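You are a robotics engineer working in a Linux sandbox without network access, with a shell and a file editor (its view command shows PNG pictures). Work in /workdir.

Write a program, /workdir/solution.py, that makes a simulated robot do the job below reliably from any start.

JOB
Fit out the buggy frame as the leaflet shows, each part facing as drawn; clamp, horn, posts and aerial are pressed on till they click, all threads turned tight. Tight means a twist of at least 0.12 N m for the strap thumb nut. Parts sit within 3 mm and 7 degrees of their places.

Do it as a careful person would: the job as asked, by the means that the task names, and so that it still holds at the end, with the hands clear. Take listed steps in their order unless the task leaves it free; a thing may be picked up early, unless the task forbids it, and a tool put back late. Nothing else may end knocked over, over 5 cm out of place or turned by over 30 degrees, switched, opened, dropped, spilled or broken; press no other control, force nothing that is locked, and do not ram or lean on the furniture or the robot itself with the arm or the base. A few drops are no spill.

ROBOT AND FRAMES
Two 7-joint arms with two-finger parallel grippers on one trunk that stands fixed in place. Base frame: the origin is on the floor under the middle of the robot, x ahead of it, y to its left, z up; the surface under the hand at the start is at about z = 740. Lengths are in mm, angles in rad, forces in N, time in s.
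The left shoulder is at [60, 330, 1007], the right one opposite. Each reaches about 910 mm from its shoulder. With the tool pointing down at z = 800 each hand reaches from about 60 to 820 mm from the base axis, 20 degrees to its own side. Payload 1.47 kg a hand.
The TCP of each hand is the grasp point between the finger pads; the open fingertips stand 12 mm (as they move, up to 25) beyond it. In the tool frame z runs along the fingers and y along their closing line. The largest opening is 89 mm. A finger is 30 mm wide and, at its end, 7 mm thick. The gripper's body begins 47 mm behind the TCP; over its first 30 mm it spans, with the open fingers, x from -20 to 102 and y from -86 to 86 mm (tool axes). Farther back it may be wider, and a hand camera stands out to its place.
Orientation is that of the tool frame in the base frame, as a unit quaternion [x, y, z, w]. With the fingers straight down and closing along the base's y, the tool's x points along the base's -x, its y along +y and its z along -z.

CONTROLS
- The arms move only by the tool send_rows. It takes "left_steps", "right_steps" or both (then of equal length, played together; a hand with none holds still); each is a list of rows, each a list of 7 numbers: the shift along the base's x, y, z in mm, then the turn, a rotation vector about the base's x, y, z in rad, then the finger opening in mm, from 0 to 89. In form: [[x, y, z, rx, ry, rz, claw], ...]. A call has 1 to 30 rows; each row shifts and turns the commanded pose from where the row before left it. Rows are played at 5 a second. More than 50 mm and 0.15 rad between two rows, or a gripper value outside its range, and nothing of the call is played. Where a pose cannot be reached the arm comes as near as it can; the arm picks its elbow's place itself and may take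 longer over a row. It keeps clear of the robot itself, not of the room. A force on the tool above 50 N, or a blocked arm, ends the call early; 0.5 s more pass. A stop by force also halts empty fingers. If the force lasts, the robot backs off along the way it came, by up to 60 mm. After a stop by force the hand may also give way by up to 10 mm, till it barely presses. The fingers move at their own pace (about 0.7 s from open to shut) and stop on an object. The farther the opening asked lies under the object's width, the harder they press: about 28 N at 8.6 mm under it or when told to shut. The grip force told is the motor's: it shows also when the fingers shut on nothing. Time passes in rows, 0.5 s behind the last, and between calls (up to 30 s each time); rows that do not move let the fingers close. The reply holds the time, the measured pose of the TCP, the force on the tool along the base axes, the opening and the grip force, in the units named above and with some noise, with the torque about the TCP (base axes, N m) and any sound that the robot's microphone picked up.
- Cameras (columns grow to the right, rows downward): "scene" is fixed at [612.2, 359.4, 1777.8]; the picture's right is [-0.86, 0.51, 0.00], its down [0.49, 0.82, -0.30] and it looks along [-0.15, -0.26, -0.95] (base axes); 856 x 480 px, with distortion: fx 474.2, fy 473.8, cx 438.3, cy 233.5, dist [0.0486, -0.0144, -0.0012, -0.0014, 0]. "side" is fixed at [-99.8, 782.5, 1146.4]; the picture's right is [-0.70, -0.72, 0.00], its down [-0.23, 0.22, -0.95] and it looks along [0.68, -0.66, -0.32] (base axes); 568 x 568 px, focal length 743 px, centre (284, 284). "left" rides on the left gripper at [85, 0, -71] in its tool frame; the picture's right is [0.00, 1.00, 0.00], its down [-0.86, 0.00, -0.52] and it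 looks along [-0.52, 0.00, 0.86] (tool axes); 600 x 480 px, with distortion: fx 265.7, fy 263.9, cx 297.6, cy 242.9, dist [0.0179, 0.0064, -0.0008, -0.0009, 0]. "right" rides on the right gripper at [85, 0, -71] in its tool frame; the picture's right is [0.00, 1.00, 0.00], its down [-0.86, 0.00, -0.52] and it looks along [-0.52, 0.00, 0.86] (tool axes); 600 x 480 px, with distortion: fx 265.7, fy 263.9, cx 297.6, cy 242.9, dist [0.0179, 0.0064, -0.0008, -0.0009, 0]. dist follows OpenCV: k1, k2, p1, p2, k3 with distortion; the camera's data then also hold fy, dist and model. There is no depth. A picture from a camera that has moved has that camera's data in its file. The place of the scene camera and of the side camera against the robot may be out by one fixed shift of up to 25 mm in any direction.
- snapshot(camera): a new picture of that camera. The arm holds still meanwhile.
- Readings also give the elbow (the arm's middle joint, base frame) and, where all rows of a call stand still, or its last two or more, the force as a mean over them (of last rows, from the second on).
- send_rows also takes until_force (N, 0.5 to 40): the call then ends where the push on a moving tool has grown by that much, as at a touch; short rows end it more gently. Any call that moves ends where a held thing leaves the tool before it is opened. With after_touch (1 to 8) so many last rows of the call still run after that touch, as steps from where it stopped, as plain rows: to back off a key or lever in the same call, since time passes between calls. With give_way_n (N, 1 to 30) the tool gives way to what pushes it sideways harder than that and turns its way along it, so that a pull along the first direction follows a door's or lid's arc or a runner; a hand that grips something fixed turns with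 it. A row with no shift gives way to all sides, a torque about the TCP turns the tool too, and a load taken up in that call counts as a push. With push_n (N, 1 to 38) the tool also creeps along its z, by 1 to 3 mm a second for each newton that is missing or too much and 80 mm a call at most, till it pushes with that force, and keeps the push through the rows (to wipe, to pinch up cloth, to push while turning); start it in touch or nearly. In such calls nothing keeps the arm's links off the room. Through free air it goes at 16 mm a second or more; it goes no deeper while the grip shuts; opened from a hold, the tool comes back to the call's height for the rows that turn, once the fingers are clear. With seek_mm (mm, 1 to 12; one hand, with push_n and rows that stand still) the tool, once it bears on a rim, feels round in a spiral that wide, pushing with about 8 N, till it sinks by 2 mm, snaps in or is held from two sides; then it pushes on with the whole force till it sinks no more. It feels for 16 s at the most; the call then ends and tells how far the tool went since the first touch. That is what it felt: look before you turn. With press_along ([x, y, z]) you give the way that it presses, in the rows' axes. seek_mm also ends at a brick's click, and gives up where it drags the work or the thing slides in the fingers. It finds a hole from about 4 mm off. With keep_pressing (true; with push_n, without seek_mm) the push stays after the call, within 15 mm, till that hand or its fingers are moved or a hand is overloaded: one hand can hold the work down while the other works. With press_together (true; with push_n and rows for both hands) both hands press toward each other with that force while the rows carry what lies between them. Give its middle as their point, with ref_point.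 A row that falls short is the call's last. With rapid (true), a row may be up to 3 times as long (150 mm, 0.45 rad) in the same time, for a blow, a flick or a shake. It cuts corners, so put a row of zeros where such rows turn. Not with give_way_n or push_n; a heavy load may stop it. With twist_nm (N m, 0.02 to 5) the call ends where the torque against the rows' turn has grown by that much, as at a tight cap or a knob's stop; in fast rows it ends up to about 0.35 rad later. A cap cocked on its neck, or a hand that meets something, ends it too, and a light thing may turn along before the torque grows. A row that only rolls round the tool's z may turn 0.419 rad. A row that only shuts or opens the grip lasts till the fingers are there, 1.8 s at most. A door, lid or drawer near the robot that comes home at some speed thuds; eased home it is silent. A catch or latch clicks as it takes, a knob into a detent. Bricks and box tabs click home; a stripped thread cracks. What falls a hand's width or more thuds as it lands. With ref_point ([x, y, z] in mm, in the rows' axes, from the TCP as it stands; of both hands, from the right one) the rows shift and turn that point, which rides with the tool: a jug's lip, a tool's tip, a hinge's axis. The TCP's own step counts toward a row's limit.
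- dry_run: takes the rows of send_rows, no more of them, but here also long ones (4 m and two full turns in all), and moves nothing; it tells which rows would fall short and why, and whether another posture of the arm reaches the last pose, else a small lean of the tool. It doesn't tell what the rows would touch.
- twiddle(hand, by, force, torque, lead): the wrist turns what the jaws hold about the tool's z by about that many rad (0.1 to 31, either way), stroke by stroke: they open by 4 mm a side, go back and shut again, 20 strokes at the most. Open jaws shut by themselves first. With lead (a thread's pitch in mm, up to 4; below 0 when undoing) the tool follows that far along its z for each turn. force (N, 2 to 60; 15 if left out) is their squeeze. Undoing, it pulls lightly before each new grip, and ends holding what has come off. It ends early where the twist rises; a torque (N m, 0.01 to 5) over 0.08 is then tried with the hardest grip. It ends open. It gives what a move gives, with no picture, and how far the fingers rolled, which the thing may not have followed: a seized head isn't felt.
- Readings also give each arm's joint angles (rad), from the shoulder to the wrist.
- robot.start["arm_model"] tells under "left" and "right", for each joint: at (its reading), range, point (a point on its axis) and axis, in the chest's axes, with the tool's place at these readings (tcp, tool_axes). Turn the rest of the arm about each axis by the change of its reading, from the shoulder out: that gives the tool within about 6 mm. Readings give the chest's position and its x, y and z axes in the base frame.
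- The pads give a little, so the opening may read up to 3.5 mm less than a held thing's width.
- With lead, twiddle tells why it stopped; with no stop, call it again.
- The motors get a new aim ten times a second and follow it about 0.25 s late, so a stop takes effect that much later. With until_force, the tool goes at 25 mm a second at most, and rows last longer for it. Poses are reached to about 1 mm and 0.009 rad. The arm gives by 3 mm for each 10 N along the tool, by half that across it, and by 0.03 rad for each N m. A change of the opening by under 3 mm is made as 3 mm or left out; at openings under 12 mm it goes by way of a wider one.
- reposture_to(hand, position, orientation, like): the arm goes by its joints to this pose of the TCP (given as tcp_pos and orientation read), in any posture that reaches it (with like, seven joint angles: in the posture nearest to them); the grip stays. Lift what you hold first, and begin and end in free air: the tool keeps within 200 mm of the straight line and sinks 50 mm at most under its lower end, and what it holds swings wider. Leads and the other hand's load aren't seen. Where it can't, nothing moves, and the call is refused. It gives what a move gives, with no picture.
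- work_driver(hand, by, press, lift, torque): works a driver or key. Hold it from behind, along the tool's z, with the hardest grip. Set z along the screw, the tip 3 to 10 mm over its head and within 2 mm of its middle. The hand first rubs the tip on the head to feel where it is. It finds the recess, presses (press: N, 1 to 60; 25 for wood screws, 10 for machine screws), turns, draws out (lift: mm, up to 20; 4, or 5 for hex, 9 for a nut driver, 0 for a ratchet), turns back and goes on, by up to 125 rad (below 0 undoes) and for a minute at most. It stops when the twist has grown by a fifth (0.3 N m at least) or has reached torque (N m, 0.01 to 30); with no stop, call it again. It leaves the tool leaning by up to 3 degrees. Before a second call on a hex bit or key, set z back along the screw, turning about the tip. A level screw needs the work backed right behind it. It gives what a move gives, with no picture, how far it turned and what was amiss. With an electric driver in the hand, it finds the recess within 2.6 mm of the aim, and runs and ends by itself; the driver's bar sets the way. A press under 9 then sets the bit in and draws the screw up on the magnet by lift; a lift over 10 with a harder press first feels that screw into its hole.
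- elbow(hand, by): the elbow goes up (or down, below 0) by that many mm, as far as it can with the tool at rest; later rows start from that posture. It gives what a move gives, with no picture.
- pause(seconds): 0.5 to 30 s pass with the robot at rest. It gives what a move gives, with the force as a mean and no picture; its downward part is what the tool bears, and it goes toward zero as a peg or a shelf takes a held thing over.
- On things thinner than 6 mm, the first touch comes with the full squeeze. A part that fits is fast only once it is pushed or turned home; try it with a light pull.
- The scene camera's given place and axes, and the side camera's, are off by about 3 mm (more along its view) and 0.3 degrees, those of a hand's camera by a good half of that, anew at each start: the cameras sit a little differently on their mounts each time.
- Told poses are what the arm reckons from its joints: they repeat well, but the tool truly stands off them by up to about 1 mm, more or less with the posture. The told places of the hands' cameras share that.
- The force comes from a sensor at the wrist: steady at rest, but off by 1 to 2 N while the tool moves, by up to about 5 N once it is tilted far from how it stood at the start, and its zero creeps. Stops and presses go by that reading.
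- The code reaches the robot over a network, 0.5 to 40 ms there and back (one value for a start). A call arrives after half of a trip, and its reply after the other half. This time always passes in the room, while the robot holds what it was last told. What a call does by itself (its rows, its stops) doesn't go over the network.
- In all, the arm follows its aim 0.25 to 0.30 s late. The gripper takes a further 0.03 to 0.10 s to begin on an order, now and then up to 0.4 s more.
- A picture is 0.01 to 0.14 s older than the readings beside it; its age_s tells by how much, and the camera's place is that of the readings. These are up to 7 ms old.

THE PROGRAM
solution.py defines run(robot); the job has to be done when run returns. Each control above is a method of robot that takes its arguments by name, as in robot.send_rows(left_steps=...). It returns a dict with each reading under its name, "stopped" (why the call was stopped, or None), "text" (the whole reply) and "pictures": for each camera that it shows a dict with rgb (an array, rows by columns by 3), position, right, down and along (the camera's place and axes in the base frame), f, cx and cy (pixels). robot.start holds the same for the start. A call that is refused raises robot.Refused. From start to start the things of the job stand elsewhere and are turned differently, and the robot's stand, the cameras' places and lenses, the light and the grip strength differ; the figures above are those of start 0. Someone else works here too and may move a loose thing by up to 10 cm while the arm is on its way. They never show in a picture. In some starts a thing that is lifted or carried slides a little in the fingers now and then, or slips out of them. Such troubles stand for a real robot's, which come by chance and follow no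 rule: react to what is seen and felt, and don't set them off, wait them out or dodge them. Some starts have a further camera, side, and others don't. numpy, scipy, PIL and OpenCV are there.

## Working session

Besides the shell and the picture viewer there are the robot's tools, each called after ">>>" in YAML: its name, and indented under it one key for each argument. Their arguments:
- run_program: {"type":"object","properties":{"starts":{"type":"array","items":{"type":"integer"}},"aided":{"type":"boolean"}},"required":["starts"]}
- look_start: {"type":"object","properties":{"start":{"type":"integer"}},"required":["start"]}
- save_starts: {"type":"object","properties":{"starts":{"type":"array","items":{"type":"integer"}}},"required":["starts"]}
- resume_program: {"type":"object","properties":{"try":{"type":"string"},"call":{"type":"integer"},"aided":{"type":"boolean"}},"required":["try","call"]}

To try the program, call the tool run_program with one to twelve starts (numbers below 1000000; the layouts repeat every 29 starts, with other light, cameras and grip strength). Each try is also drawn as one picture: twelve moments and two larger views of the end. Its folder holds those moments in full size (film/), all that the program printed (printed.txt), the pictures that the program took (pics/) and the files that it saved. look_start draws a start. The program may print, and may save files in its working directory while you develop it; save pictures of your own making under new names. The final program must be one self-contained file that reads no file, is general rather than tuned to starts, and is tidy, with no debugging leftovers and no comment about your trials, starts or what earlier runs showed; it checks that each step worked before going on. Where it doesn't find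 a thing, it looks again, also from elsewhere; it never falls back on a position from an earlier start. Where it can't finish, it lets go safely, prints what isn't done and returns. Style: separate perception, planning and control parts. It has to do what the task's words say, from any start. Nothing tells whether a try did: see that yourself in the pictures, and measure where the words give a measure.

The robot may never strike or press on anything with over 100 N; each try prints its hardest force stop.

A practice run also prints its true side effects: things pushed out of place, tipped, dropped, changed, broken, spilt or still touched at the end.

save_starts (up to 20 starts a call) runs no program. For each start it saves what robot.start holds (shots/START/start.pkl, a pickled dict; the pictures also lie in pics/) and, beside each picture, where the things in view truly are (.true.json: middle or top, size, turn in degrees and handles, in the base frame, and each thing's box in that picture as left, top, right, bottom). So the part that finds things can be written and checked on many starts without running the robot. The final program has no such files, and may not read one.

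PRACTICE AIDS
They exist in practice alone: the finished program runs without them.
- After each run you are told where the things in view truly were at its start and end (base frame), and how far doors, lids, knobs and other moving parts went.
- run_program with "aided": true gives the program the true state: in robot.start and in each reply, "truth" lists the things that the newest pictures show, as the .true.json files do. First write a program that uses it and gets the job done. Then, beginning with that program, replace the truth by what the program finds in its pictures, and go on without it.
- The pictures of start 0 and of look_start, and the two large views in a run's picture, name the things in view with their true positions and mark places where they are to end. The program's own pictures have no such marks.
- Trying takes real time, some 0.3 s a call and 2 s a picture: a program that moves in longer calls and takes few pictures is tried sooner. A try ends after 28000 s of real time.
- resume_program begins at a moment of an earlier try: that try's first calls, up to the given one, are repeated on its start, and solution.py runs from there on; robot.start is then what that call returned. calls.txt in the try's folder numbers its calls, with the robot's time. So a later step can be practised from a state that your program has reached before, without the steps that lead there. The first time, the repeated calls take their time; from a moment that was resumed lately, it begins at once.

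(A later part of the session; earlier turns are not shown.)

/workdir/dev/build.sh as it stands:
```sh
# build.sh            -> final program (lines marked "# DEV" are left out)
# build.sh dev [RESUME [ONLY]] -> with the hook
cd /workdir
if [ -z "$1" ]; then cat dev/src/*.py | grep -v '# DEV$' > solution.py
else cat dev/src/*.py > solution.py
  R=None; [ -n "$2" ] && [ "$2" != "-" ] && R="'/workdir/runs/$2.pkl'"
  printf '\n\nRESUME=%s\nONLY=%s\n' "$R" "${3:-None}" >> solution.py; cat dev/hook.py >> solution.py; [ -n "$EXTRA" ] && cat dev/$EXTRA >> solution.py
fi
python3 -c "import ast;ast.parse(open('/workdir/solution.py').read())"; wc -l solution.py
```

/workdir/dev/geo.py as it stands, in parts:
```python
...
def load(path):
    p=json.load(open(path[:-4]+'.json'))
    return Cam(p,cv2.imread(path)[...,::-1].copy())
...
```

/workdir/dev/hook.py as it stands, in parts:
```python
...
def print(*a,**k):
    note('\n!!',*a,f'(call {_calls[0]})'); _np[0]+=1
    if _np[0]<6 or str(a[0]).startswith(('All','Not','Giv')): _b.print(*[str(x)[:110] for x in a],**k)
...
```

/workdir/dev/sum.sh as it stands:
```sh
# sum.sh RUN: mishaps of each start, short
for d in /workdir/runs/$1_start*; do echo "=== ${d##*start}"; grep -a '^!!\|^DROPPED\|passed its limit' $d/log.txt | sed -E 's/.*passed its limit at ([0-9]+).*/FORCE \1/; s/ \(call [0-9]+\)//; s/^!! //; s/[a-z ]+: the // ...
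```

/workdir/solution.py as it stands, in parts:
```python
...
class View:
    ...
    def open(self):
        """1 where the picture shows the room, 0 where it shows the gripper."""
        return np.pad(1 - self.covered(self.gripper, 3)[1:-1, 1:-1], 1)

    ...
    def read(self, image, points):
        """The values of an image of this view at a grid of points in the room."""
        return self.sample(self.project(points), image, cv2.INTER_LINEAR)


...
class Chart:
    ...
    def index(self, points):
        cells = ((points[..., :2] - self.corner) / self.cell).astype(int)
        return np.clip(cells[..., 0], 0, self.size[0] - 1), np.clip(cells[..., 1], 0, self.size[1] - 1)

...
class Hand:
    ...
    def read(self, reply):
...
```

```bash
cd /workdir && for s in 251 266; do echo "=========== $s"; sed -n '/TEST left/,$p' runs/073_start$s/log.txt | sed -E 's/TRUE ([^t]*)tilt[^;#]*/T\1/g; s/ \/ .*fingers rolled/ rolled/' | grep -av '^#[0-9]* frame\|^sag' | cut -c1-170 | head -40; done
```

```text
=========== 251
!! nut: TEST left caught (call 108)
hunted nut [ 442. -123.  779.] 0.0
route False unwound [ 0.56 -0.09  0.02  1.98  0.    1.24  2.94] 
#29 #30 studied True 0.88 T[ 0.1 -0.2  1.1] 
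#31 #32 studied 0.86 0.0 0.2 -0.0 | 0.0 0.0 -0.8; T[ 0.1 -0.4  1.1] 
#33 lying 0.88 0.0 0.0 -0.0 | -0.0 -0.0 -0.4; T[ 0.1 -0.4  1.2] 
== nut: right w21.8 last True square True cost 1.2 t=223.3 [1, 0] grip 21.2 False
(5.0N 802.3) twiddled [-1.3 -1.9 26.7] fingers rolled: 19.897 / strokes: 7
<<state10 call 157 clock 371.6 real 382 cpu 43>>
#36 #37 studied 0.81 2.5 -0.1 -0.1 | -0.0 0.0 -0.7; T[ 0.4 -0.2  0.2] 
#38 lying 0.74 -0.2 0.4 0.0 | 0.0 0.0 0.8; T[ 0.6 -0.7  0.2] 
== nut: right w21.8 last False square True cost 3.3 t=384.9 [0, 0] grip 21.6 False
weight 0.3 #39 held 0.57 -0.4 0.0 0.0 | 0.1 3.8 -0.0; T[ 0.3 -0.1 -0.4] 
#40 held 0.80 -0.1 0.1 0.0 | -0.1 -0.5 0.0; T[0.1 0.2 0.3] 
put [-0.1  0.3  0.5]
#41 #42 rests 0.87 [ 0. -0.  1.] T[0.3 0.4 0.3] 
#43 lying 0.88 -0.5 -0.1 -0.1 | 0.0 0.0 0.0; T[0.8 0.5 0.3] 
== nut: right w21.8 last True square True cost 1.8 t=417.1 [0, 0] grip 21.2 False
weight 0.1 #44 held 0.98 -0.7 0.1 0.0 | -0.0 2.7 -0.0; T[-0.7  0.2  0.4] 
over [-0.1  0.2] 0.2 down [-0.  -0.   5.1]

!! nut: TEST left loose (call 207)
hunted nut [443.  32. 779.] 0.0
#47 #48 studied True 0.88 T[ 0.4 -0.3  0.4] 
#49 #50 studied 0.87 -0.1 0.1 -0.0 | -0.0 0.0 -0.1; T[ 0.4 -0.4  0.4] 
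#51 lying 0.91 0.1 -0.1 -0.0 | -0.0 -0.0 0.9; T[ 0.3 -0.3  0.4] 
== nut: right w21.8 last True square True cost 1.4 t=454.5 [5, 0] grip 21.6 False
(0.0N 805.9) (0.3N 806.3) (0.0N 808.5) (0.1N 809.3) weight 0.0 #52 held 0.85 -0.5 0.1 0.0 | 0.0 -2.6 -0.0; T[-0.  -0.3  0.8] 
over [ 0.1 -0.3] -0.4 down [-1.1 -0.6  3.8]
pull 0 4.0 (6.8N 803.9) twiddled [-3.3  0.4 26.5] fingers rolled: 17.279 / strokes: 7
<<state11 call 253 clock 627.0 real 669 cpu 59>>

!! All parts are fitted. (call 255)
=========== 266
!! nut: TEST left caught (call 122)
hunted nut [543. -73. 779.] 0.0
#30 #31 studied True 0.92 T[-0.4 -0.1  0.3] 
#32 #33 studied 0.90 -0.2 0.1 -0.0 | -0.0 -0.0 -0.7; T[-0.2 -0.1  0.3] 
#34 lying 0.92 0.3 -0.2 -0.0 | -0.0 -0.0 -0.2; T[-0.5  0.   0.4] 
== nut: right w21.8 last True square True cost 1.2 t=208.5 [1, 0] grip 21.1 False
(2.6N 803.3) (6.5N 803.8) twiddled [-0.1  1.6 28.1] fingers rolled: 17.453 / strokes: 7
<<state10 call 150 clock 355.7 real 361 cpu 41>>
#37 lying 0.90 0.3 -0.2 -0.1 | -0.0 -0.0 -0.2; T[-1.1  0.1  0.2] 
== nut: right w21.8 last True square True cost 1.8 t=358.1 [0, 0] grip 22.1 False
weight 0.4 #38 held 0.77 -0.4 -0.0 0.0 | -0.1 2.5 -0.0; T[ 0.1 -0.2  0.5] 
over [-0.8  0.5] 0.0 down [ 0.5 -0.3  7.5]
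(0.0N 809.1) (0.0N 810.1) (0.1N 811.7) (0.1N 813.0) over [1.  0.3] 0.0 down [ 1.1 -0.1  7.8]
(0.0N 809.8) (0.0N 810.9) (0.1N 811.7) (0.0N 813.5) over [-1.2 -0.3] 0.0 down [-0.1 -0.4  5.3]

!! nut: TEST left loose (call 185)
hunted nut [539.  89. 779.] 0.0
#41 #42 studied True 0.91 T[-0.7 -0.1  0.3] 
#43 #44 studied 0.92 -0.3 0.1 0.0 | -0.0 0.0 -0.1; T[-0.5 -0.2  0.3] 
#45 lying 0.93 0.2 -0.2 -0.0 | 0.0 -0.0 -0.4; T[-0.7  0.1  0.3] 
== nut: right w21.8 last True square True cost 1.2 t=410.4 [1, 0] grip 21.6 False
(2.2N 802.9) (0.0N 806.1) (-0.1N 807.1) (0.2N 809.1) weight 0.1 #46 held 0.75 -0.2 0.0 0.0 | 0.1 1.4 -0.0; T[-0.5 -0.2  0.1] 
over [ 0.5 -0.1] -0.2 down [0.6 0.  7.5]
(-0.2N 807.1) (-0.2N 808.1) (-0.1N 809.9) (-0.1N 810.8) over [-0.3  1.4] -0.3 down [-0.4  1.5  8.3]
(-0.1N 807.0) (-0.1N 809.2) (-0.1N 810.2) (0.2N 812.1) over [-0.2 -1.6] -0.2 down [-0.6 -1.1  5. ]
pull 0 -0.4 (0.9N 802.2) (6.3N 802.6) twiddled [-1.5 -0.7 26.1] fingers rolled: 20.071 / strokes: 7
<<state11 call 247 clock 597.6 real 637 cpu 49>>

!! All parts are fitted. (call 249)
```

```bash
cd /workdir && bash dev/build.sh && cp solution.py dev/final_v7.py && grep -n "DEV\|note(\|note_fit\|true_places\|brief(\|open(" solution.py; awk 'length>120' solution.py | head; python3 -m pyflakes solution.py 2>/dev/null | head; cat dev/res064.py | head -30; cat dev/ends.py | head -30
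```

```text
2611 solution.py
612:    def open(self):
import numpy as np
# order: motor controller receiver servo pack strap buffer brace short tall clamp horn | nuts | posts
D={255:"615 130 615 69 616 27 615 -16 542 57 542 57 579 -131 579 -129 579 -70 580 188 618 123 606 -26 541 -21 542 135 607 -129 551 -129",
256:"714 80 713 19 713 -23 713 -66 639 8 639 8 676 -181 676 -179 676 -121 677 137 715 73 704 -76 638 -70 639 86 704 -179 648 -178",
257:"513 33 511 -28 510 -70 509 -113 437 -39 436 -38 472 -228 472 -225 473 -167 476 91 514 26 500 -123 436 -116 438 40 500 -225 444 -225",
258:"513 76 514 16 514 -27 513 -70 439 3 440 3 478 -185 478 -182 478 -125 476 134 515 70 505 -80 440 -74 439 81 506 -182 450 -182",
259:"532 24 536 -37 541 -78 546 -121 464 -56 465 -56 524 -240 523 -237 517 -180 487 76 532 17 539 -132 473 -134 455 21 551 -234 495 -240",
260:"517 80 514 19 513 -23 513 -65 440 9 439 8 475 -181 475 -178 475 -120 479 138 516 74 504 -76 438 -69 440 87 503 -178 447 -177",
261:"615 177 610 117 608 75 605 32 536 109 535 109 563 -82 563 -79 566 -21 580 237 615 171 595 22 531 31 539 187 591 -80 535 -77",
262:"614 135 612 74 614 32 615 -11 539 60 538 59 583 -127 583 -125 581 -66 571 191 612 129 606 -21 541 -18 536 138 611 -124 555 -126",
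263:"620 -22 618 -82 617 -125 617 -168 543 -94 544 -94 581 -283 581 -280 581 -223 582 36 620 -29 608 -177 543 -172 544 -16 609 -280 553 -280",
264:"569 180 565 119 564 78 563 34 491 110 491 111 523 -80 523 -77 525 -19 534 238 569 174 553 25 489 32 494 188 551 -78 495 -76"}
names="motor controller receiver servo pack strap buffer brace short tall clamp horn nutF nutR postL postR".split()
nom=np.array([(-72.5,38),(-12,36),(30,36),(73,36),(0,-38),(0,-38),(188.5,0),(186,0),(128.5,0),(-128.5,0),(-66,38),(83,26.8),(78,-38),(-78,-38),(186,28),(186,-28)])
N=nom[:,0]+1j*nom[:,1]; fixed=[10,12,13,14,15]
for s,t in D.items():
    v=np.array(t.split(),float); P=v[::2]+1j*v[1::2]
    a,b=N[fixed]-N[fixed].mean(),P[fixed]-P[fixed].mean(); r=(a.conj()*b).sum(); r/=abs(r)
    e=abs(P-(P[fixed].mean()+r*(N-N[fixed].mean())))
    print(s,'frame yaw %.1f'%np.degrees(np.angle(r)),'worst',names[e.argmax()],'%.1f mm'%e.max())
R=[]
for s,t in D.items():
    v=np.array(t.split(),float); P=v[::2]+1j*v[1::2]; use=[1,2,3,4,5,7,10,12,13,14,15]
    a,b=N[use]-N[use].mean(),P[use]-P[use].mean(); r=(a.conj()*b).sum(); r/=abs(r)
    e=(P-(P[use].mean()+r*(N-N[use].mean())))/r; R.append(e)
    print(s,'tall',np.round(e[9],1),'short',np.round(e[8],1),'motor',np.round(e[0],1),'horn',np.round(e[11],1))
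R=np.array(R)
for n,m,sd in zip(names,R.mean(0),np.abs(R-R.mean(0)).max(0)): print(n,np.round(m,1),round(sd,1))
"""ends.py RUN: for each start, the crop round the aerial's seat in the last hand pictures"""
import sys,glob,json,os,numpy as np,cv2
tiles=[]
for d in sorted(glob.glob(f'runs/{sys.argv[1]}_start*')):
    pics=sorted(glob.glob(d+'/pics/*.png'),key=lambda p:int(os.path.basename(p).split('_')[0]))[-3:]
    row=[cv2.resize(cv2.imread(p),(400,320),interpolation=cv2.INTER_AREA) for p in (pics[0],pics[2])]
    im=np.hstack(row); cv2.putText(im,d[-3:],(4,24),0,0.8,(0,255,255),2); tiles.append(im)
if len(tiles)%2: tiles.append(tiles[0]*0)
cv2.imwrite('out/ends.png',np.vstack([np.hstack(tiles[i:i+2]) for i in range(0,len(tiles),2)]))
```

>>> run_program:
  starts: [275,276,277,278,279,280,281,282,283,284]

```text
start 275: the program ran to its end; ended at 1181 s after 639 calls; force stops 0; side effects: none; picture: runs/074_start275/film.png
truly, at the start (base frame, mm): buggy motor middle [370.0, 343.0, 758.0], turned 178.0 degrees; speed controller middle [354.0, 289.0, 751.0], turned -6.0 degrees; receiver middle [242.0, 59.0, 749.0], turned -63.0 degrees; steering servo middle [318.0, -202.0, 762.0], turned 16.0 degrees; drive pack middle [287.0, 204.0, 751.0], turned 21.0 degrees; pack strap middle [243.0, -165.0, 749.0], turned -96.0 degrees; front buffer middle [439.0, 209.0, 749.0], turned -97.0 degrees; buffer brace middle [296.0, -18.0, 748.0], turned -78.0 degrees; short red damper stay middle [551.0, -250.0, 767.0], turned -91.0 degrees; tall blue damper stay middle [550.0, -306.0, 774.0], turned -91.0 degrees; motor clamp middle [320.0, 87.0, 748.0], turned -70.0 degrees; strap thumb nut middle [272.0, -307.0, 746.0], turned -9.0 degrees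; body post middle [439.0, -247.0, 778.0], turned -91.0 degrees; strap thumb nut middle [303.0, -359.0, 746.0], turned 59.0 degrees; body post middle [438.0, -307.0, 778.0], turned -91.0 degrees; servo horn middle [711.0, -239.0, 746.0], turned -132.0 degrees
truly, at the end (base frame, mm): buggy motor middle [519.0, 79.0, 762.0], turned -89.0 degrees; speed controller middle [517.0, 18.0, 755.0], turned 91.0 degrees; receiver middle [517.0, -24.0, 753.0], turned 91.0 degrees; steering servo middle [518.0, -67.0, 766.0], turned -89.0 degrees; drive pack middle [443.0, 5.0, 755.0], turned 91.0 degrees; pack strap middle [444.0, 6.0, 776.0], turned -89.0 degrees; front buffer middle [484.0, -183.0, 753.0], turned -89.0 degrees; buffer brace middle [484.0, -180.0, 770.0], turned -89.0 degrees; short red damper stay middle [483.0, -122.0, 789.0], turned -89.0 degrees; tall blue damper stay middle [480.0, 135.0, 796.0], turned 91.0 degrees; motor clamp middle [519.0, 72.0, 767.0], turned 91.0 degrees; strap thumb nut middle [444.0, -73.0, 779.0], turned -72.0 degrees; body post middle [512.0, -180.0, 797.0], turned 149.0 degrees; strap thumb nut middle [443.0, 83.0, 779.0], turned 108.0 degrees; body post middle [456.0, -181.0, 797.0], turned 136.0 degrees; servo horn middle [509.0, -77.0, 791.0], turned -91.0 degrees
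receiver: the fingers missed the receiver
All parts are fitted.

start 276: the program ran to its end; ended at 1961 s after 983 calls; force stops 0; side effects: none; picture: runs/074_start276/film.png
truly, at the start (base frame, mm): buggy motor middle [698.0, 374.0, 758.0], turned 129.0 degrees; speed controller middle [417.0, 447.0, 751.0], turned 40.0 degrees; receiver middle [323.0, 364.0, 749.0], turned -173.0 degrees; steering servo middle [334.0, -27.0, 762.0], turned -158.0 degrees; drive pack middle [362.0, 190.0, 751.0], turned -90.0 degrees; pack strap middle [303.0, 168.0, 749.0], turned -81.0 degrees; front buffer middle [469.0, 323.0, 749.0], turned -110.0 degrees; buffer brace middle [300.0, 47.0, 748.0], turned -85.0 degrees; short red damper stay middle [606.0, -138.0, 767.0], turned -89.0 degrees; tall blue damper stay middle [608.0, -194.0, 774.0], turned -89.0 degrees; motor clamp middle [411.0, 229.0, 748.0], turned 180.0 degrees; strap thumb nut middle [307.0, -177.0, 746.0], turned -140.0 degrees; body post middle [494.0, -139.0, 778.0], turned -89.0 degrees; strap thumb nut middle [394.0, -74.0, 746.0], turned -20.0 degrees; body post middle [496.0, -199.0, 778.0], turned -89.0 degrees; servo horn middle [763.0, -254.0, 746.0], turned -63.0 degrees
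truly, at the end (base frame, mm): buggy motor middle [568.0, 187.0, 762.0], turned -92.0 degrees; speed controller middle [565.0, 127.0, 755.0], turned 88.0 degrees; receiver middle [564.0, 84.0, 753.0], turned 88.0 degrees; steering servo middle [562.0, 42.0, 766.0], turned -91.0 degrees; drive pack middle [491.0, 117.0, 755.0], turned 88.0 degrees; pack strap middle [491.0, 116.0, 776.0], turned 89.0 degrees; front buffer middle [524.0, -73.0, 753.0], turned -92.0 degrees; buffer brace middle [524.0, -70.0, 770.0], turned 88.0 degrees; short red damper stay middle [525.0, -12.0, 789.0], turned 88.0 degrees; tall blue damper stay middle [532.0, 246.0, 796.0], turned -92.0 degrees; motor clamp middle [568.0, 181.0, 767.0], turned -92.0 degrees; strap thumb nut middle [493.0, 195.0, 779.0], turned 141.0 degrees; body post middle [551.0, -71.0, 797.0], turned -148.0 degrees; strap thumb nut middle [488.0, 39.0, 779.0], turned -166.0 degrees; body post middle [495.0, -69.0, 797.0], turned -120.0 degrees; servo horn middle [553.0, 32.0, 791.0], turned -91.0 degrees
horn: there is no way to take the horn to its seat from where it was
horn: there is no way to take the horn to its seat from where it was
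horn: there is no way to take the horn to its seat from where it was
horn: the horn is not found
horn: there is no way to take the horn to its seat from where it was
horn: there is no way to take the horn to its seat from where it was
horn: there is no way to take the horn to its seat from where it was
horn: the horn is not found
horn: no grip on the horn holds good
clamp: the clamp moved in the fingers
tall stay: the tall stay is not home
short stay: the short stay moved in the fingers
aerial: the aerial moved in the fingers
aerial: the aerial slipped
aerial: the aerial moved in the fingers
All parts are fitted.

start 277: the program ran to its end; ended at 1285 s after 721 calls; force stops 0; side effects: none; picture: runs/074_start277/film.png
truly, at the start (base frame, mm): buggy motor middle [435.0, 236.0, 758.0], turned 138.0 degrees; speed controller middle [398.0, -17.0, 751.0], turned 79.0 degrees; receiver middle [321.0, -26.0, 749.0], turned -26.0 degrees; steering servo middle [309.0, -302.0, 762.0], turned 73.0 degrees; drive pack middle [340.0, 71.0, 751.0], turned 20.0 degrees; pack strap middle [397.0, -142.0, 749.0], turned -97.0 degrees; front buffer middle [508.0, 157.0, 749.0], turned -86.0 degrees; buffer brace middle [333.0, -152.0, 748.0], turned -171.0 degrees; short red damper stay middle [607.0, -291.0, 767.0], turned -84.0 degrees; tall blue damper stay middle [613.0, -347.0, 774.0], turned -84.0 degrees; motor clamp middle [795.0, 235.0, 748.0], turned -101.0 degrees; strap thumb nut middle [357.0, -258.0, 746.0], turned 98.0 degrees; body post middle [496.0, -300.0, 778.0], turned -84.0 degrees; strap thumb nut middle [296.0, -77.0, 746.0], turned 85.0 degrees; body post middle [502.0, -360.0, 778.0], turned -84.0 degrees; servo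 horn middle [351.0, -295.0, 746.0], turned 118.0 degrees
truly, at the end (base frame, mm): buggy motor middle [566.0, 25.0, 762.0], turned -90.0 degrees; speed controller middle [564.0, -36.0, 755.0], turned 90.0 degrees; receiver middle [564.0, -78.0, 753.0], turned -90.0 degrees; steering servo middle [563.0, -120.0, 766.0], turned -90.0 degrees; drive pack middle [490.0, -48.0, 755.0], turned 90.0 degrees; pack strap middle [490.0, -48.0, 776.0], turned -90.0 degrees; front buffer middle [527.0, -236.0, 753.0], turned -90.0 degrees; buffer brace middle [528.0, -234.0, 770.0], turned -90.0 degrees; short red damper stay middle [527.0, -176.0, 789.0], turned -90.0 degrees; tall blue damper stay middle [527.0, 83.0, 796.0], turned -90.0 degrees; motor clamp middle [565.0, 18.0, 767.0], turned -90.0 degrees; strap thumb nut middle [490.0, -126.0, 779.0], turned 124.0 degrees; body post middle [500.0, -234.0, 797.0], turned -87.0 degrees; strap thumb nut middle [489.0, 30.0, 779.0], turned -172.0 degrees; body post middle [556.0, -234.0, 797.0], turned 157.0 degrees; servo horn middle [554.0, -131.0, 791.0], turned -89.0 degrees
receiver: the receiver slipped
controller: the fingers missed the controller
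pack: the pack moved in the fingers
clamp: the clamp moved in the fingers
tall stay: the tall stay moved in the fingers
post: the post is no longer square in the fingers
aerial: the aerial moved in the fingers
All parts are fitted.

start 278: the program ran to its end; ended at 1277 s after 728 calls; force stops 0; side effects: none; picture: runs/074_start278/film.png
truly, at the start (base frame, mm): buggy motor middle [808.0, 160.0, 758.0], turned -176.0 degrees; speed controller middle [383.0, 208.0, 751.0], turned 85.0 degrees; receiver middle [293.0, 67.0, 749.0], turned 124.0 degrees; steering servo middle [713.0, -451.0, 762.0], turned 4.0 degrees; drive pack middle [373.0, 3.0, 751.0], turned -88.0 degrees; pack strap middle [398.0, -191.0, 749.0], turned -92.0 degrees; front buffer middle [537.0, 109.0, 749.0], turned -94.0 degrees; buffer brace middle [339.0, -170.0, 748.0], turned 179.0 degrees; short red damper stay middle [600.0, -353.0, 767.0], turned -90.0 degrees; tall blue damper stay middle [600.0, -409.0, 774.0], turned -90.0 degrees; motor clamp middle [495.0, 212.0, 748.0], turned 51.0 degrees; strap thumb nut middle [549.0, -460.0, 746.0], turned 78.0 degrees; body post middle [488.0, -351.0, 778.0], turned -90.0 degrees; strap thumb nut middle [299.0, -83.0, 746.0], turned 60.0 degrees; body post middle [488.0, -411.0, 778.0], turned -90.0 degrees; servo horn middle [395.0, -314.0, 746.0], turned -7.0 degrees
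truly, at the end (base frame, mm): buggy motor middle [568.0, -17.0, 762.0], turned -91.0 degrees; speed controller middle [567.0, -78.0, 755.0], turned 90.0 degrees; receiver middle [567.0, -120.0, 753.0], turned 90.0 degrees; steering servo middle [567.0, -163.0, 766.0], turned -90.0 degrees; drive pack middle [493.0, -90.0, 755.0], turned -90.0 degrees; pack strap middle [493.0, -90.0, 776.0], turned 90.0 degrees; front buffer middle [531.0, -278.0, 753.0], turned -90.0 degrees; buffer brace middle [531.0, -276.0, 770.0], turned -90.0 degrees; short red damper stay middle [531.0, -217.0, 789.0], turned 90.0 degrees; tall blue damper stay middle [532.0, 40.0, 796.0], turned 90.0 degrees; motor clamp middle [569.0, -24.0, 767.0], turned -90.0 degrees; strap thumb nut middle [493.0, -12.0, 779.0], turned -157.0 degrees; body post middle [558.0, -276.0, 797.0], turned 135.0 degrees; strap thumb nut middle [493.0, -168.0, 779.0], turned 60.0 degrees; body post middle [502.0, -276.0, 797.0], turned 90.0 degrees; servo horn middle [558.0, -173.0, 791.0], turned -91.0 degrees
servo: the servo slipped
motor: the motor slipped
motor: the motor slipped
pack: the pack slipped
clamp: the clamp moved in the fingers
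tall stay: the tall stay moved in the fingers
All parts are fitted.

start 279: the program ran to its end; ended at 1163 s after 646 calls; force stops 1, the hardest at 66 N; side effects: none; picture: runs/074_start279/film.png
truly, at the start (base frame, mm): buggy motor middle [832.0, 233.0, 758.0], turned -5.0 degrees; speed controller middle [497.0, 342.0, 751.0], turned -84.0 degrees; receiver middle [430.0, -14.0, 749.0], turned -105.0 degrees; steering servo middle [427.0, -149.0, 762.0], turned 149.0 degrees; drive pack middle [439.0, 99.0, 751.0], turned 84.0 degrees; pack strap middle [491.0, -76.0, 749.0], turned -90.0 degrees; front buffer middle [555.0, 219.0, 749.0], turned -93.0 degrees; buffer brace middle [435.0, -259.0, 748.0], turned -108.0 degrees; short red damper stay middle [700.0, -253.0, 767.0], turned -90.0 degrees; tall blue damper stay middle [700.0, -309.0, 774.0], turned -90.0 degrees; motor clamp middle [425.0, 284.0, 748.0], turned 146.0 degrees; strap thumb nut middle [462.0, -352.0, 746.0], turned 56.0 degrees; body post middle [588.0, -251.0, 778.0], turned -90.0 degrees; strap thumb nut middle [791.0, -291.0, 746.0], turned -76.0 degrees; body post middle [588.0, -311.0, 778.0], turned -90.0 degrees; servo horn middle [552.0, -344.0, 749.0], turned 144.0 degrees
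truly, at the end (base frame, mm): buggy motor middle [671.0, 81.0, 762.0], turned -91.0 degrees; speed controller middle [668.0, 20.0, 755.0], turned -91.0 degrees; receiver middle [668.0, -22.0, 753.0], turned 89.0 degrees; steering servo middle [667.0, -64.0, 766.0], turned -90.0 degrees; drive pack middle [595.0, 9.0, 755.0], turned 89.0 degrees; pack strap middle [595.0, 9.0, 776.0], turned 89.0 degrees; front buffer middle [631.0, -180.0, 753.0], turned -91.0 degrees; buffer brace middle [631.0, -177.0, 770.0], turned 90.0 degrees; short red damper stay middle [631.0, -119.0, 789.0], turned -90.0 degrees; tall blue damper stay middle [633.0, 139.0, 796.0], turned -90.0 degrees; motor clamp middle [671.0, 74.0, 767.0], turned 90.0 degrees; strap thumb nut middle [595.0, 87.0, 779.0], turned 29.0 degrees; body post middle [659.0, -178.0, 797.0], turned 164.0 degrees; strap thumb nut middle [594.0, -69.0, 779.0], turned 21.0 degrees; body post middle [603.0, -177.0, 797.0], turned -58.0 degrees; servo horn middle [658.0, -74.0, 791.0], turned -90.0 degrees
aerial: the aerial moved in the fingers
All parts are fitted.

start 280: the program ran to its end; ended at 1793 s after 1019 calls; force stops 0; side effects: none; picture: runs/074_start280/film.png
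truly, at the start (base frame, mm): buggy motor middle [628.0, 249.0, 758.0], turned -56.0 degrees; speed controller middle [385.0, 281.0, 751.0], turned 125.0 degrees; receiver middle [244.0, -3.0, 749.0], turned -154.0 degrees; steering servo middle [292.0, -213.0, 762.0], turned -88.0 degrees; drive pack middle [306.0, 101.0, 751.0], turned -135.0 degrees; pack strap middle [331.0, -86.0, 749.0], turned -86.0 degrees; front buffer middle [455.0, 220.0, 749.0], turned -175.0 degrees; buffer brace middle [286.0, -115.0, 748.0], turned -1.0 degrees; short red damper stay middle [550.0, -303.0, 767.0], turned -90.0 degrees; tall blue damper stay middle [550.0, -359.0, 774.0], turned -90.0 degrees; motor clamp middle [273.0, 221.0, 748.0], turned -109.0 degrees; strap thumb nut middle [293.0, -300.0, 746.0], turned 72.0 degrees; body post middle [438.0, -301.0, 778.0], turned -90.0 degrees; strap thumb nut middle [512.0, -401.0, 746.0], turned 173.0 degrees; body post middle [438.0, -361.0, 778.0], turned -90.0 degrees; servo horn middle [634.0, -317.0, 746.0], turned 96.0 degrees
truly, at the end (base frame, mm): buggy motor middle [513.0, 43.0, 762.0], turned -96.0 degrees; speed controller middle [505.0, -17.0, 755.0], turned -96.0 degrees; receiver middle [501.0, -59.0, 753.0], turned 84.0 degrees; steering servo middle [496.0, -101.0, 766.0], turned -95.0 degrees; drive pack middle [431.0, -21.0, 755.0], turned -96.0 degrees; pack strap middle [429.0, -21.0, 776.0], turned 84.0 degrees; front buffer middle [449.0, -213.0, 753.0], turned -96.0 degrees; buffer brace middle [449.0, -211.0, 770.0], turned -95.0 degrees; short red damper stay middle [455.0, -153.0, 789.0], turned 85.0 degrees; tall blue damper stay middle [481.0, 104.0, 796.0], turned -96.0 degrees; motor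 clamp middle [512.0, 36.0, 767.0], turned 84.0 degrees; strap thumb nut middle [422.0, -99.0, 779.0], turned -146.0 degrees; body post middle [477.0, -213.0, 797.0], turned -96.0 degrees; strap thumb nut middle [438.0, 56.0, 779.0], turned 110.0 degrees; body post middle [421.0, -208.0, 797.0], turned 39.0 degrees; servo horn middle [487.0, -111.0, 791.0], turned -92.0 degrees
motor: the motor slipped
clamp: the clamp moved in the fingers
tall stay: the tall stay moved in the fingers
short stay: the frame is not where it was
short stay: the right hand fell short
short stay: the short stay slipped
short stay: the short stay is not where it was
short stay: the short stay is not where it was
short stay: there is no way to take the short stay to its seat from where it was
short stay: there is no way to take the short stay to its seat from where it was
short stay: there is no way to take the short stay to its seat from where it was
short stay: there is no way to take the short stay to its seat from where it was
short stay: the fingers missed the short stay
short stay: there is no way to take the short stay to its seat from where it was
short stay: there is no way to take the short stay to its seat from where it was
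short stay: there is no way to take the short stay to its seat from where it was
short stay: there is no way to take the short stay to its seat from where it was
short stay: there is no way to take the short stay to its seat from where it was
short stay: there is no way to take the short stay to its seat from where it was
short stay: the short stay moved in the fingers
aerial: the right hand fell short
aerial: the aerial is no longer square in the fingers
aerial: the right hand fell short
aerial: the aerial moved in the fingers
All parts are fitted.

start 281: the program ran to its end; ended at 1116 s after 637 calls; force stops 0; side effects: none; picture: runs/074_start281/film.png
truly, at the start (base frame, mm): buggy motor middle [498.0, 348.0, 758.0], turned -140.0 degrees; speed controller middle [808.0, 191.0, 751.0], turned 144.0 degrees; receiver middle [423.0, 169.0, 749.0], turned -104.0 degrees; steering servo middle [383.0, -135.0, 762.0], turned 59.0 degrees; drive pack middle [372.0, 285.0, 751.0], turned 83.0 degrees; pack strap middle [449.0, -105.0, 749.0], turned -95.0 degrees; front buffer middle [525.0, 250.0, 749.0], turned -87.0 degrees; buffer brace middle [372.0, -306.0, 748.0], turned -103.0 degrees; short red damper stay middle [651.0, -255.0, 767.0], turned -83.0 degrees; tall blue damper stay middle [657.0, -311.0, 774.0], turned -83.0 degrees; motor clamp middle [414.0, 41.0, 748.0], turned -83.0 degrees; strap thumb nut middle [418.0, -241.0, 746.0], turned -115.0 degrees; body post middle [539.0, -266.0, 778.0], turned -83.0 degrees; strap thumb nut middle [349.0, -254.0, 746.0], turned 179.0 degrees; body post middle [546.0, -325.0, 778.0], turned -83.0 degrees; servo horn middle [361.0, -69.0, 746.0], turned -29.0 degrees
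truly, at the end (base frame, mm): buggy motor middle [619.0, 75.0, 762.0], turned -92.0 degrees; speed controller middle [615.0, 16.0, 755.0], turned 88.0 degrees; receiver middle [614.0, -27.0, 753.0], turned 88.0 degrees; steering servo middle [612.0, -69.0, 766.0], turned -91.0 degrees; drive pack middle [541.0, 6.0, 755.0], turned -92.0 degrees; pack strap middle [541.0, 6.0, 776.0], turned -92.0 degrees; front buffer middle [573.0, -184.0, 753.0], turned -92.0 degrees; buffer brace middle [573.0, -181.0, 770.0], turned 88.0 degrees; short red damper stay middle [575.0, -123.0, 789.0], turned -92.0 degrees; tall blue damper stay middle [583.0, 134.0, 796.0], turned 88.0 degrees; motor clamp middle [619.0, 69.0, 767.0], turned 88.0 degrees; strap thumb nut middle [538.0, -72.0, 779.0], turned -108.0 degrees; body post middle [601.0, -182.0, 797.0], turned 125.0 degrees; strap thumb nut middle [543.0, 84.0, 779.0], turned -168.0 degrees; body post middle [545.0, -180.0, 797.0], turned 96.0 degrees; servo horn middle [603.0, -79.0, 791.0], turned -93.0 degrees
motor: the motor is not home
All parts are fitted.

start 282: the program ran to its end; ended at 1341 s after 769 calls; force stops 0; side effects: none; picture: runs/074_start282/film.png
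truly, at the start (base frame, mm): buggy motor middle [746.0, 202.0, 758.0], turned -9.0 degrees; speed controller middle [458.0, 185.0, 751.0], turned -126.0 degrees; receiver middle [451.0, 253.0, 749.0], turned -47.0 degrees; steering servo middle [427.0, -269.0, 762.0], turned -161.0 degrees; drive pack middle [453.0, 46.0, 751.0], turned 178.0 degrees; pack strap middle [488.0, -97.0, 749.0], turned -90.0 degrees; front buffer middle [509.0, 317.0, 749.0], turned 95.0 degrees; buffer brace middle [420.0, -123.0, 748.0], turned -26.0 degrees; short red damper stay middle [684.0, -272.0, 767.0], turned -90.0 degrees; tall blue damper stay middle [684.0, -328.0, 774.0], turned -90.0 degrees; motor clamp middle [629.0, 351.0, 748.0], turned 96.0 degrees; strap thumb nut middle [446.0, -19.0, 746.0], turned 157.0 degrees; body post middle [572.0, -269.0, 778.0], turned -90.0 degrees; strap thumb nut middle [813.0, -290.0, 746.0], turned 154.0 degrees; body post middle [572.0, -329.0, 778.0], turned -90.0 degrees; servo horn middle [610.0, -240.0, 749.0], turned 90.0 degrees
truly, at the end (base frame, mm): buggy motor middle [666.0, 78.0, 762.0], turned -90.0 degrees; speed controller middle [665.0, 18.0, 755.0], turned 90.0 degrees; receiver middle [665.0, -25.0, 753.0], turned -90.0 degrees; steering servo middle [664.0, -67.0, 766.0], turned -90.0 degrees; drive pack middle [591.0, 6.0, 755.0], turned 90.0 degrees; pack strap middle [590.0, 6.0, 776.0], turned -90.0 degrees; front buffer middle [627.0, -182.0, 753.0], turned -91.0 degrees; buffer brace middle [627.0, -180.0, 770.0], turned 90.0 degrees; short red damper stay middle [628.0, -122.0, 789.0], turned 90.0 degrees; tall blue damper stay middle [629.0, 136.0, 796.0], turned -90.0 degrees; motor clamp middle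 [667.0, 72.0, 767.0], turned -90.0 degrees; strap thumb nut middle [590.0, -72.0, 779.0], turned 63.0 degrees; body post middle [655.0, -180.0, 797.0], turned 14.0 degrees; strap thumb nut middle [591.0, 84.0, 779.0], turned -157.0 degrees; body post middle [599.0, -180.0, 797.0], turned -164.0 degrees; servo horn middle [655.0, -77.0, 791.0], turned -90.0 degrees
strap: the strap moved in the fingers
All parts are fitted.

start 283: the program ran to its end; ended at 1206 s after 695 calls; force stops 0; side effects: none; picture: runs/074_start283/film.png
truly, at the start (base frame, mm): buggy motor middle [637.0, 204.0, 758.0], turned 85.0 degrees; speed controller middle [420.0, 163.0, 751.0], turned 9.0 degrees; receiver middle [249.0, -156.0, 749.0], turned 53.0 degrees; steering servo middle [280.0, -385.0, 762.0], turned 78.0 degrees; drive pack middle [318.0, 0.0, 751.0], turned -104.0 degrees; pack strap middle [331.0, -199.0, 749.0], turned -90.0 degrees; front buffer middle [544.0, 105.0, 749.0], turned -97.0 degrees; buffer brace middle [268.0, -245.0, 748.0], turned 147.0 degrees; short red damper stay middle [563.0, -373.0, 767.0], turned -90.0 degrees; tall blue damper stay middle [563.0, -429.0, 774.0], turned -90.0 degrees; motor clamp middle [346.0, 205.0, 748.0], turned -72.0 degrees; strap thumb nut middle [329.0, -468.0, 746.0], turned -25.0 degrees; body post middle [451.0, -372.0, 778.0], turned -90.0 degrees; strap thumb nut middle [485.0, -343.0, 750.0], turned 18.0 degrees; body post middle [451.0, -432.0, 778.0], turned -90.0 degrees; servo horn middle [409.0, -369.0, 755.0], turned 5.0 degrees
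truly, at the end (base frame, mm): buggy motor middle [524.0, -23.0, 762.0], turned -91.0 degrees; speed controller middle [521.0, -83.0, 755.0], turned -91.0 degrees; receiver middle [520.0, -125.0, 753.0], turned 89.0 degrees; steering servo middle [520.0, -168.0, 766.0], turned -91.0 degrees; drive pack middle [446.0, -94.0, 755.0], turned 89.0 degrees; pack strap middle [447.0, -94.0, 776.0], turned 89.0 degrees; front buffer middle [482.0, -283.0, 753.0], turned -91.0 degrees; buffer brace middle [481.0, -280.0, 770.0], turned 89.0 degrees; short red damper stay middle [483.0, -222.0, 789.0], turned -91.0 degrees; tall blue damper stay middle [487.0, 36.0, 796.0], turned -91.0 degrees; motor clamp middle [524.0, -29.0, 767.0], turned -91.0 degrees; strap thumb nut middle [448.0, -16.0, 779.0], turned 128.0 degrees; body post middle [454.0, -280.0, 797.0], turned 87.0 degrees; strap thumb nut middle [446.0, -172.0, 779.0], turned -160.0 degrees; body post middle [510.0, -281.0, 797.0], turned 150.0 degrees; servo horn middle [511.0, -179.0, 791.0], turned -88.0 degrees
servo: the servo moved in the fingers
motor: the motor slipped
post: the post moved in the fingers
post: the post moved in the fingers
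post: the post does not click
All parts are fitted.

start 284: the program ran to its end; ended at 1399 s after 828 calls; force stops 0; side effects: none; picture: runs/074_start284/film.png
truly, at the start (base frame, mm): buggy motor middle [489.0, 420.0, 758.0], turned -23.0 degrees; speed controller middle [794.0, 336.0, 751.0], turned 50.0 degrees; receiver middle [380.0, 392.0, 749.0], turned -179.0 degrees; steering servo middle [366.0, -222.0, 762.0], turned 18.0 degrees; drive pack middle [402.0, 132.0, 751.0], turned -89.0 degrees; pack strap middle [444.0, -65.0, 749.0], turned -87.0 degrees; front buffer middle [479.0, 262.0, 749.0], turned 107.0 degrees; buffer brace middle [342.0, 195.0, 748.0], turned 171.0 degrees; short red damper stay middle [650.0, -203.0, 767.0], turned -90.0 degrees; tall blue damper stay middle [650.0, -259.0, 774.0], turned -90.0 degrees; motor clamp middle [567.0, 339.0, 748.0], turned 103.0 degrees; strap thumb nut middle [350.0, -13.0, 746.0], turned -108.0 degrees; body post middle [538.0, -201.0, 778.0], turned -90.0 degrees; strap thumb nut middle [401.0, -168.0, 746.0], turned -111.0 degrees; body post middle [538.0, -261.0, 778.0], turned -90.0 degrees; servo horn middle [784.0, -263.0, 746.0], turned -143.0 degrees
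truly, at the end (base frame, mm): buggy motor middle [616.0, 127.0, 762.0], turned -89.0 degrees; speed controller middle [613.0, 66.0, 755.0], turned 91.0 degrees; receiver middle [614.0, 24.0, 753.0], turned 91.0 degrees; steering servo middle [615.0, -18.0, 766.0], turned -89.0 degrees; drive pack middle [539.0, 54.0, 755.0], turned -89.0 degrees; pack strap middle [540.0, 54.0, 776.0], turned -89.0 degrees; front buffer middle [581.0, -134.0, 753.0], turned -89.0 degrees; buffer brace middle [580.0, -132.0, 770.0], turned -89.0 degrees; short red damper stay middle [580.0, -74.0, 789.0], turned -89.0 degrees; tall blue damper stay middle [575.0, 184.0, 796.0], turned 91.0 degrees; motor clamp middle [614.0, 121.0, 767.0], turned 91.0 degrees; strap thumb nut middle [541.0, -25.0, 779.0], turned 139.0 degrees; body post middle [609.0, -132.0, 797.0], turned 167.0 degrees; strap thumb nut middle [538.0, 131.0, 779.0], turned 11.0 degrees; body post middle [553.0, -133.0, 797.0], turned -60.0 degrees; servo horn middle [606.0, -28.0, 791.0], turned -90.0 degrees
horn: the horn moved in the fingers
horn: the horn is not home
buffer: the fingers missed the buffer
strap: the strap slipped
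strap: the strap is no longer square in the fingers
All parts are fitted.
```

```bash
cd /workdir && cmp solution.py dev/final_v7.py
python3 - <<'E'
s=open('dev/res064.py').read()
a=s.index('D={'); b=s.index('names=')
D='''D={275:"519 79 517 18 517 -24 518 -67 443 5 444 6 484 -183 484 -180 483 -122 480 135 519 72 509 -77 444 -73 443 83 512 -180 456 -181",
276:"568 187 565 127 564 84 562 42 491 117 491 116 524 -73 524 -70 525 -12 532 246 568 181 553 32 488 39 493 195 551 -71 495 -69",
277:"566 25 564 -36 564 -78 563 -120 490 -48 490 -48 527 -236 528 -234 527 -176 527 83 565 18 554 -131 490 -126 489 30 556 -234 500 -234",
278:"568 -17 567 -78 567 -120 567 -163 493 -90 493 -90 531 -278 531 -276 531 -217 532 40 569 -24 558 -173 493 -168 493 -12 558 -276 502 -276",
279:"671 81 668 20 668 -22 667 -64 595 9 595 9 631 -180 631 -177 631 -119 633 139 671 74 658 -74 594 -69 595 87 659 -178 603 -177",
280:"513 43 505 -17 501 -59 496 -101 431 -21 429 -21 449 -213 449 -211 455 -153 481 104 512 36 487 -111 422 -99 438 56 477 -213 421 -208",
281:"619 75 615 16 614 -27 612 -69 541 6 541 6 573 -184 573 -181 575 -123 583 134 619 69 603 -79 538 -72 543 84 601 -182 545 -180",
282:"666 78 665 18 665 -25 664 -67 591 6 590 6 627 -182 627 -180 628 -122 629 136 667 72 655 -77 590 -72 591 84 655 -180 599 -180",
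283:"524 -23 521 -83 520 -125 520 -168 446 -94 447 -94 482 -283 481 -280 483 -222 487 36 524 -29 511 -179 446 -172 448 -16 510 -281 454 -280",
284:"616 127 613 66 614 24 615 -18 539 54 540 54 581 -134 580 -132 580 -74 575 184 614 121 606 -28 541 -25 538 131 609 -132 553 -133"}
'''
open('dev/res074.py','w').write(s[:a]+D+s[b:])
E
python3 dev/res074.py | head -10; python3 dev/ends.py 074
```

```text
275 frame yaw -89.3 worst tall 1.0 mm
276 frame yaw -91.7 worst tall 1.6 mm
277 frame yaw -89.8 worst tall 2.5 mm
278 frame yaw -90.2 worst tall 1.7 mm
279 frame yaw -90.5 worst tall 2.0 mm
280 frame yaw -95.8 worst tall 1.7 mm
281 frame yaw -91.8 worst motor 1.0 mm
282 frame yaw -90.4 worst tall 1.6 mm
283 frame yaw -90.9 worst tall 2.0 mm
284 frame yaw -88.9 worst motor 2.0 mm
```

View /workdir/out/ends.png

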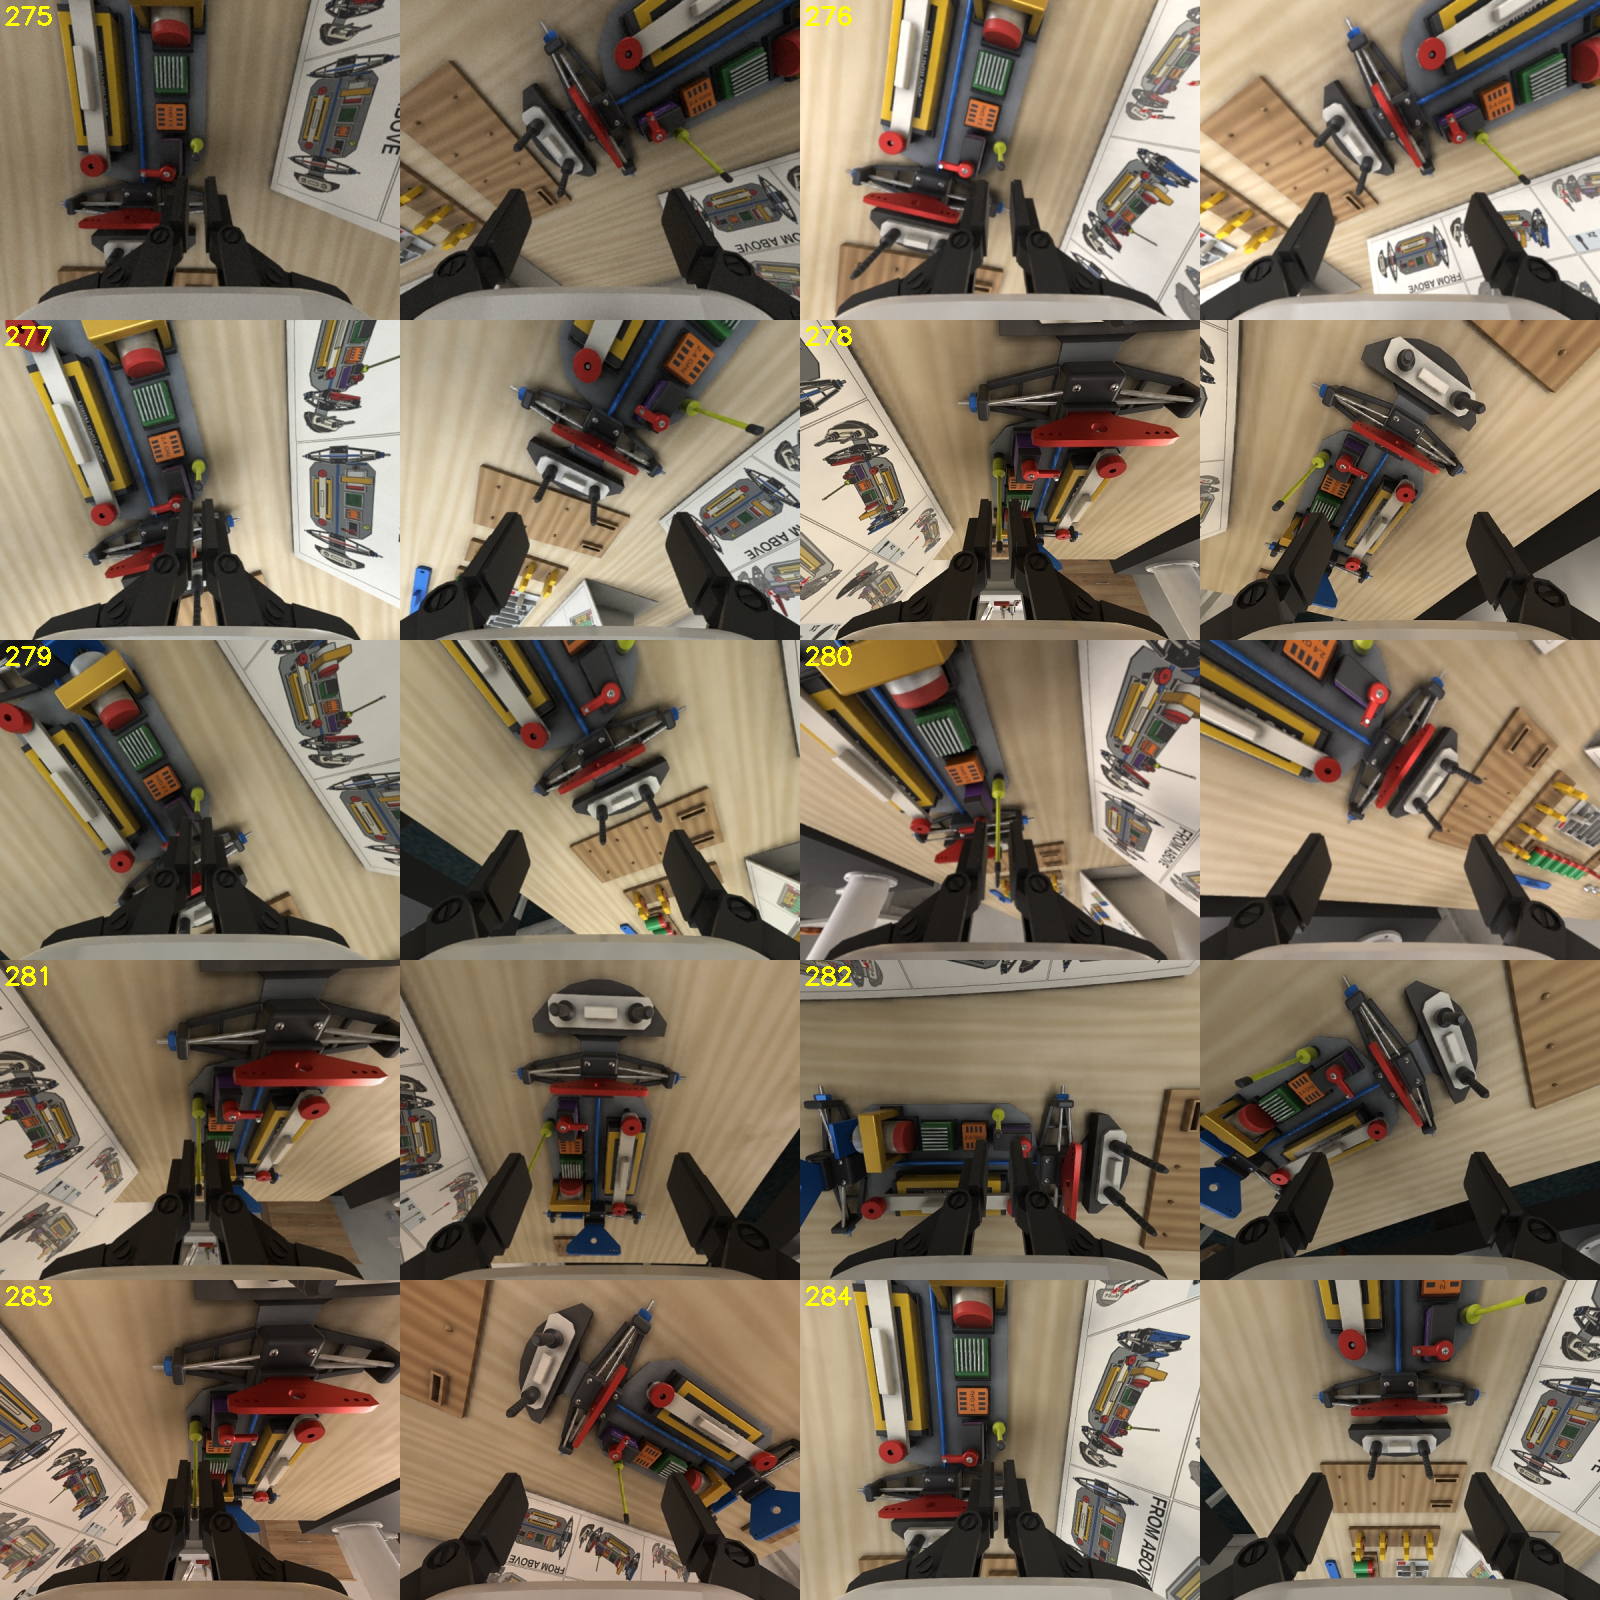

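```bash
cd /workdir && ls -l --time-style=full-iso runs/074_start2*/film.png | cut -c30-; grep -ai -m3 'stop\|force' runs/074_start279/calls.txt; python3 - <<'E'
import glob,os,json
for s in (276,280):
    P=sorted(glob.glob(f'runs/074_start{s}/pics/*.png'),key=lambda p:int(os.path.basename(p).split('_')[0]))[4:]
    C=[l.split() for l in open(f'runs/074_start{s}/calls.txt')]; S=[c for c in C if c[-1]=='snapshot']
    print(s,len(P),len(S))
    prev=0; out=[]
    for p,c in zip(P,S):
        t=float(c[1]); pos=json.load(open(p[:-4]+'.json'))['position']
        out.append(f"{os.path.basename(p).split('_')[0]}{'L' if 'left' in p else 'R'}@{t:.0f}")
    print(' '.join(out[::4]))
E
```

```text
025 1970-01-01 00:00:00.000000000 +0000 runs/074_start275/film.png
555 1970-01-01 00:00:00.000000000 +0000 runs/074_start276/film.png
712 1970-01-01 00:00:00.000000000 +0000 runs/074_start277/film.png
662 1970-01-01 00:00:00.000000000 +0000 runs/074_start278/film.png
685 1970-01-01 00:00:00.000000000 +0000 runs/074_start279/film.png
351 1970-01-01 00:00:00.000000000 +0000 runs/074_start280/film.png
897 1970-01-01 00:00:00.000000000 +0000 runs/074_start281/film.png
725 1970-01-01 00:00:00.000000000 +0000 runs/074_start282/film.png
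577 1970-01-01 00:00:00.000000000 +0000 runs/074_start283/film.png
652 1970-01-01 00:00:00.000000000 +0000 runs/074_start284/film.png
276 222 222
007L@14 019L@26 034R@53 046R@94 068R@116 087L@140 109L@164 129L@186 150L@210 170L@234 191L@301 204L@336 219R@358 232R@370 248L@392 261L@414 275L@451 292R@523 310R@554 323R@577 336R@592 350L@608 367R@651 381R@673 393R@689 410L@708 422L@729 440R@784 455L@847 471R@915 492R@953 515L@1003 537L@1034 568L@1068 596R@1117 616L@1155 634L@1177 665L@1223 682L@1252 696L@1271 716L@1296 730L@1311 753L@1475 768L@1491 793L@1671 838L@1725 851L@1742 881L@1776 900R@1807 920R@1827 933R@1840 961R@1869 970R@1874 999R@1905 1014R@1920 1036R@1946
280 226 226
007L@14 016L@25 033R@52 051L@105 066L@118 088L@145 105L@163 126L@189 148L@223 163L@240 193L@274 216R@313 235R@344 259L@381 279R@414 298R@433 333L@493 372L@541 390L@569 409L@599 419L@609 438L@632 457L@654 478L@811 497R@844 518R@870 541R@965 560R@1060 577R@1077 602L@1110 616L@1128 629L@1176 643L@1193 657L@1230 670L@1247 682L@1268 694L@1280 707L@1300 719L@1316 731L@1332 749L@1364 761L@1378 773L@1398 785L@1413 798L@1432 816L@1459 834L@1490 853L@1518 865L@1531 881L@1548 931R@1610 962R@1640 986R@1670 1006R@1694 1023R@1714 1048L@1757 1074L@1784
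```

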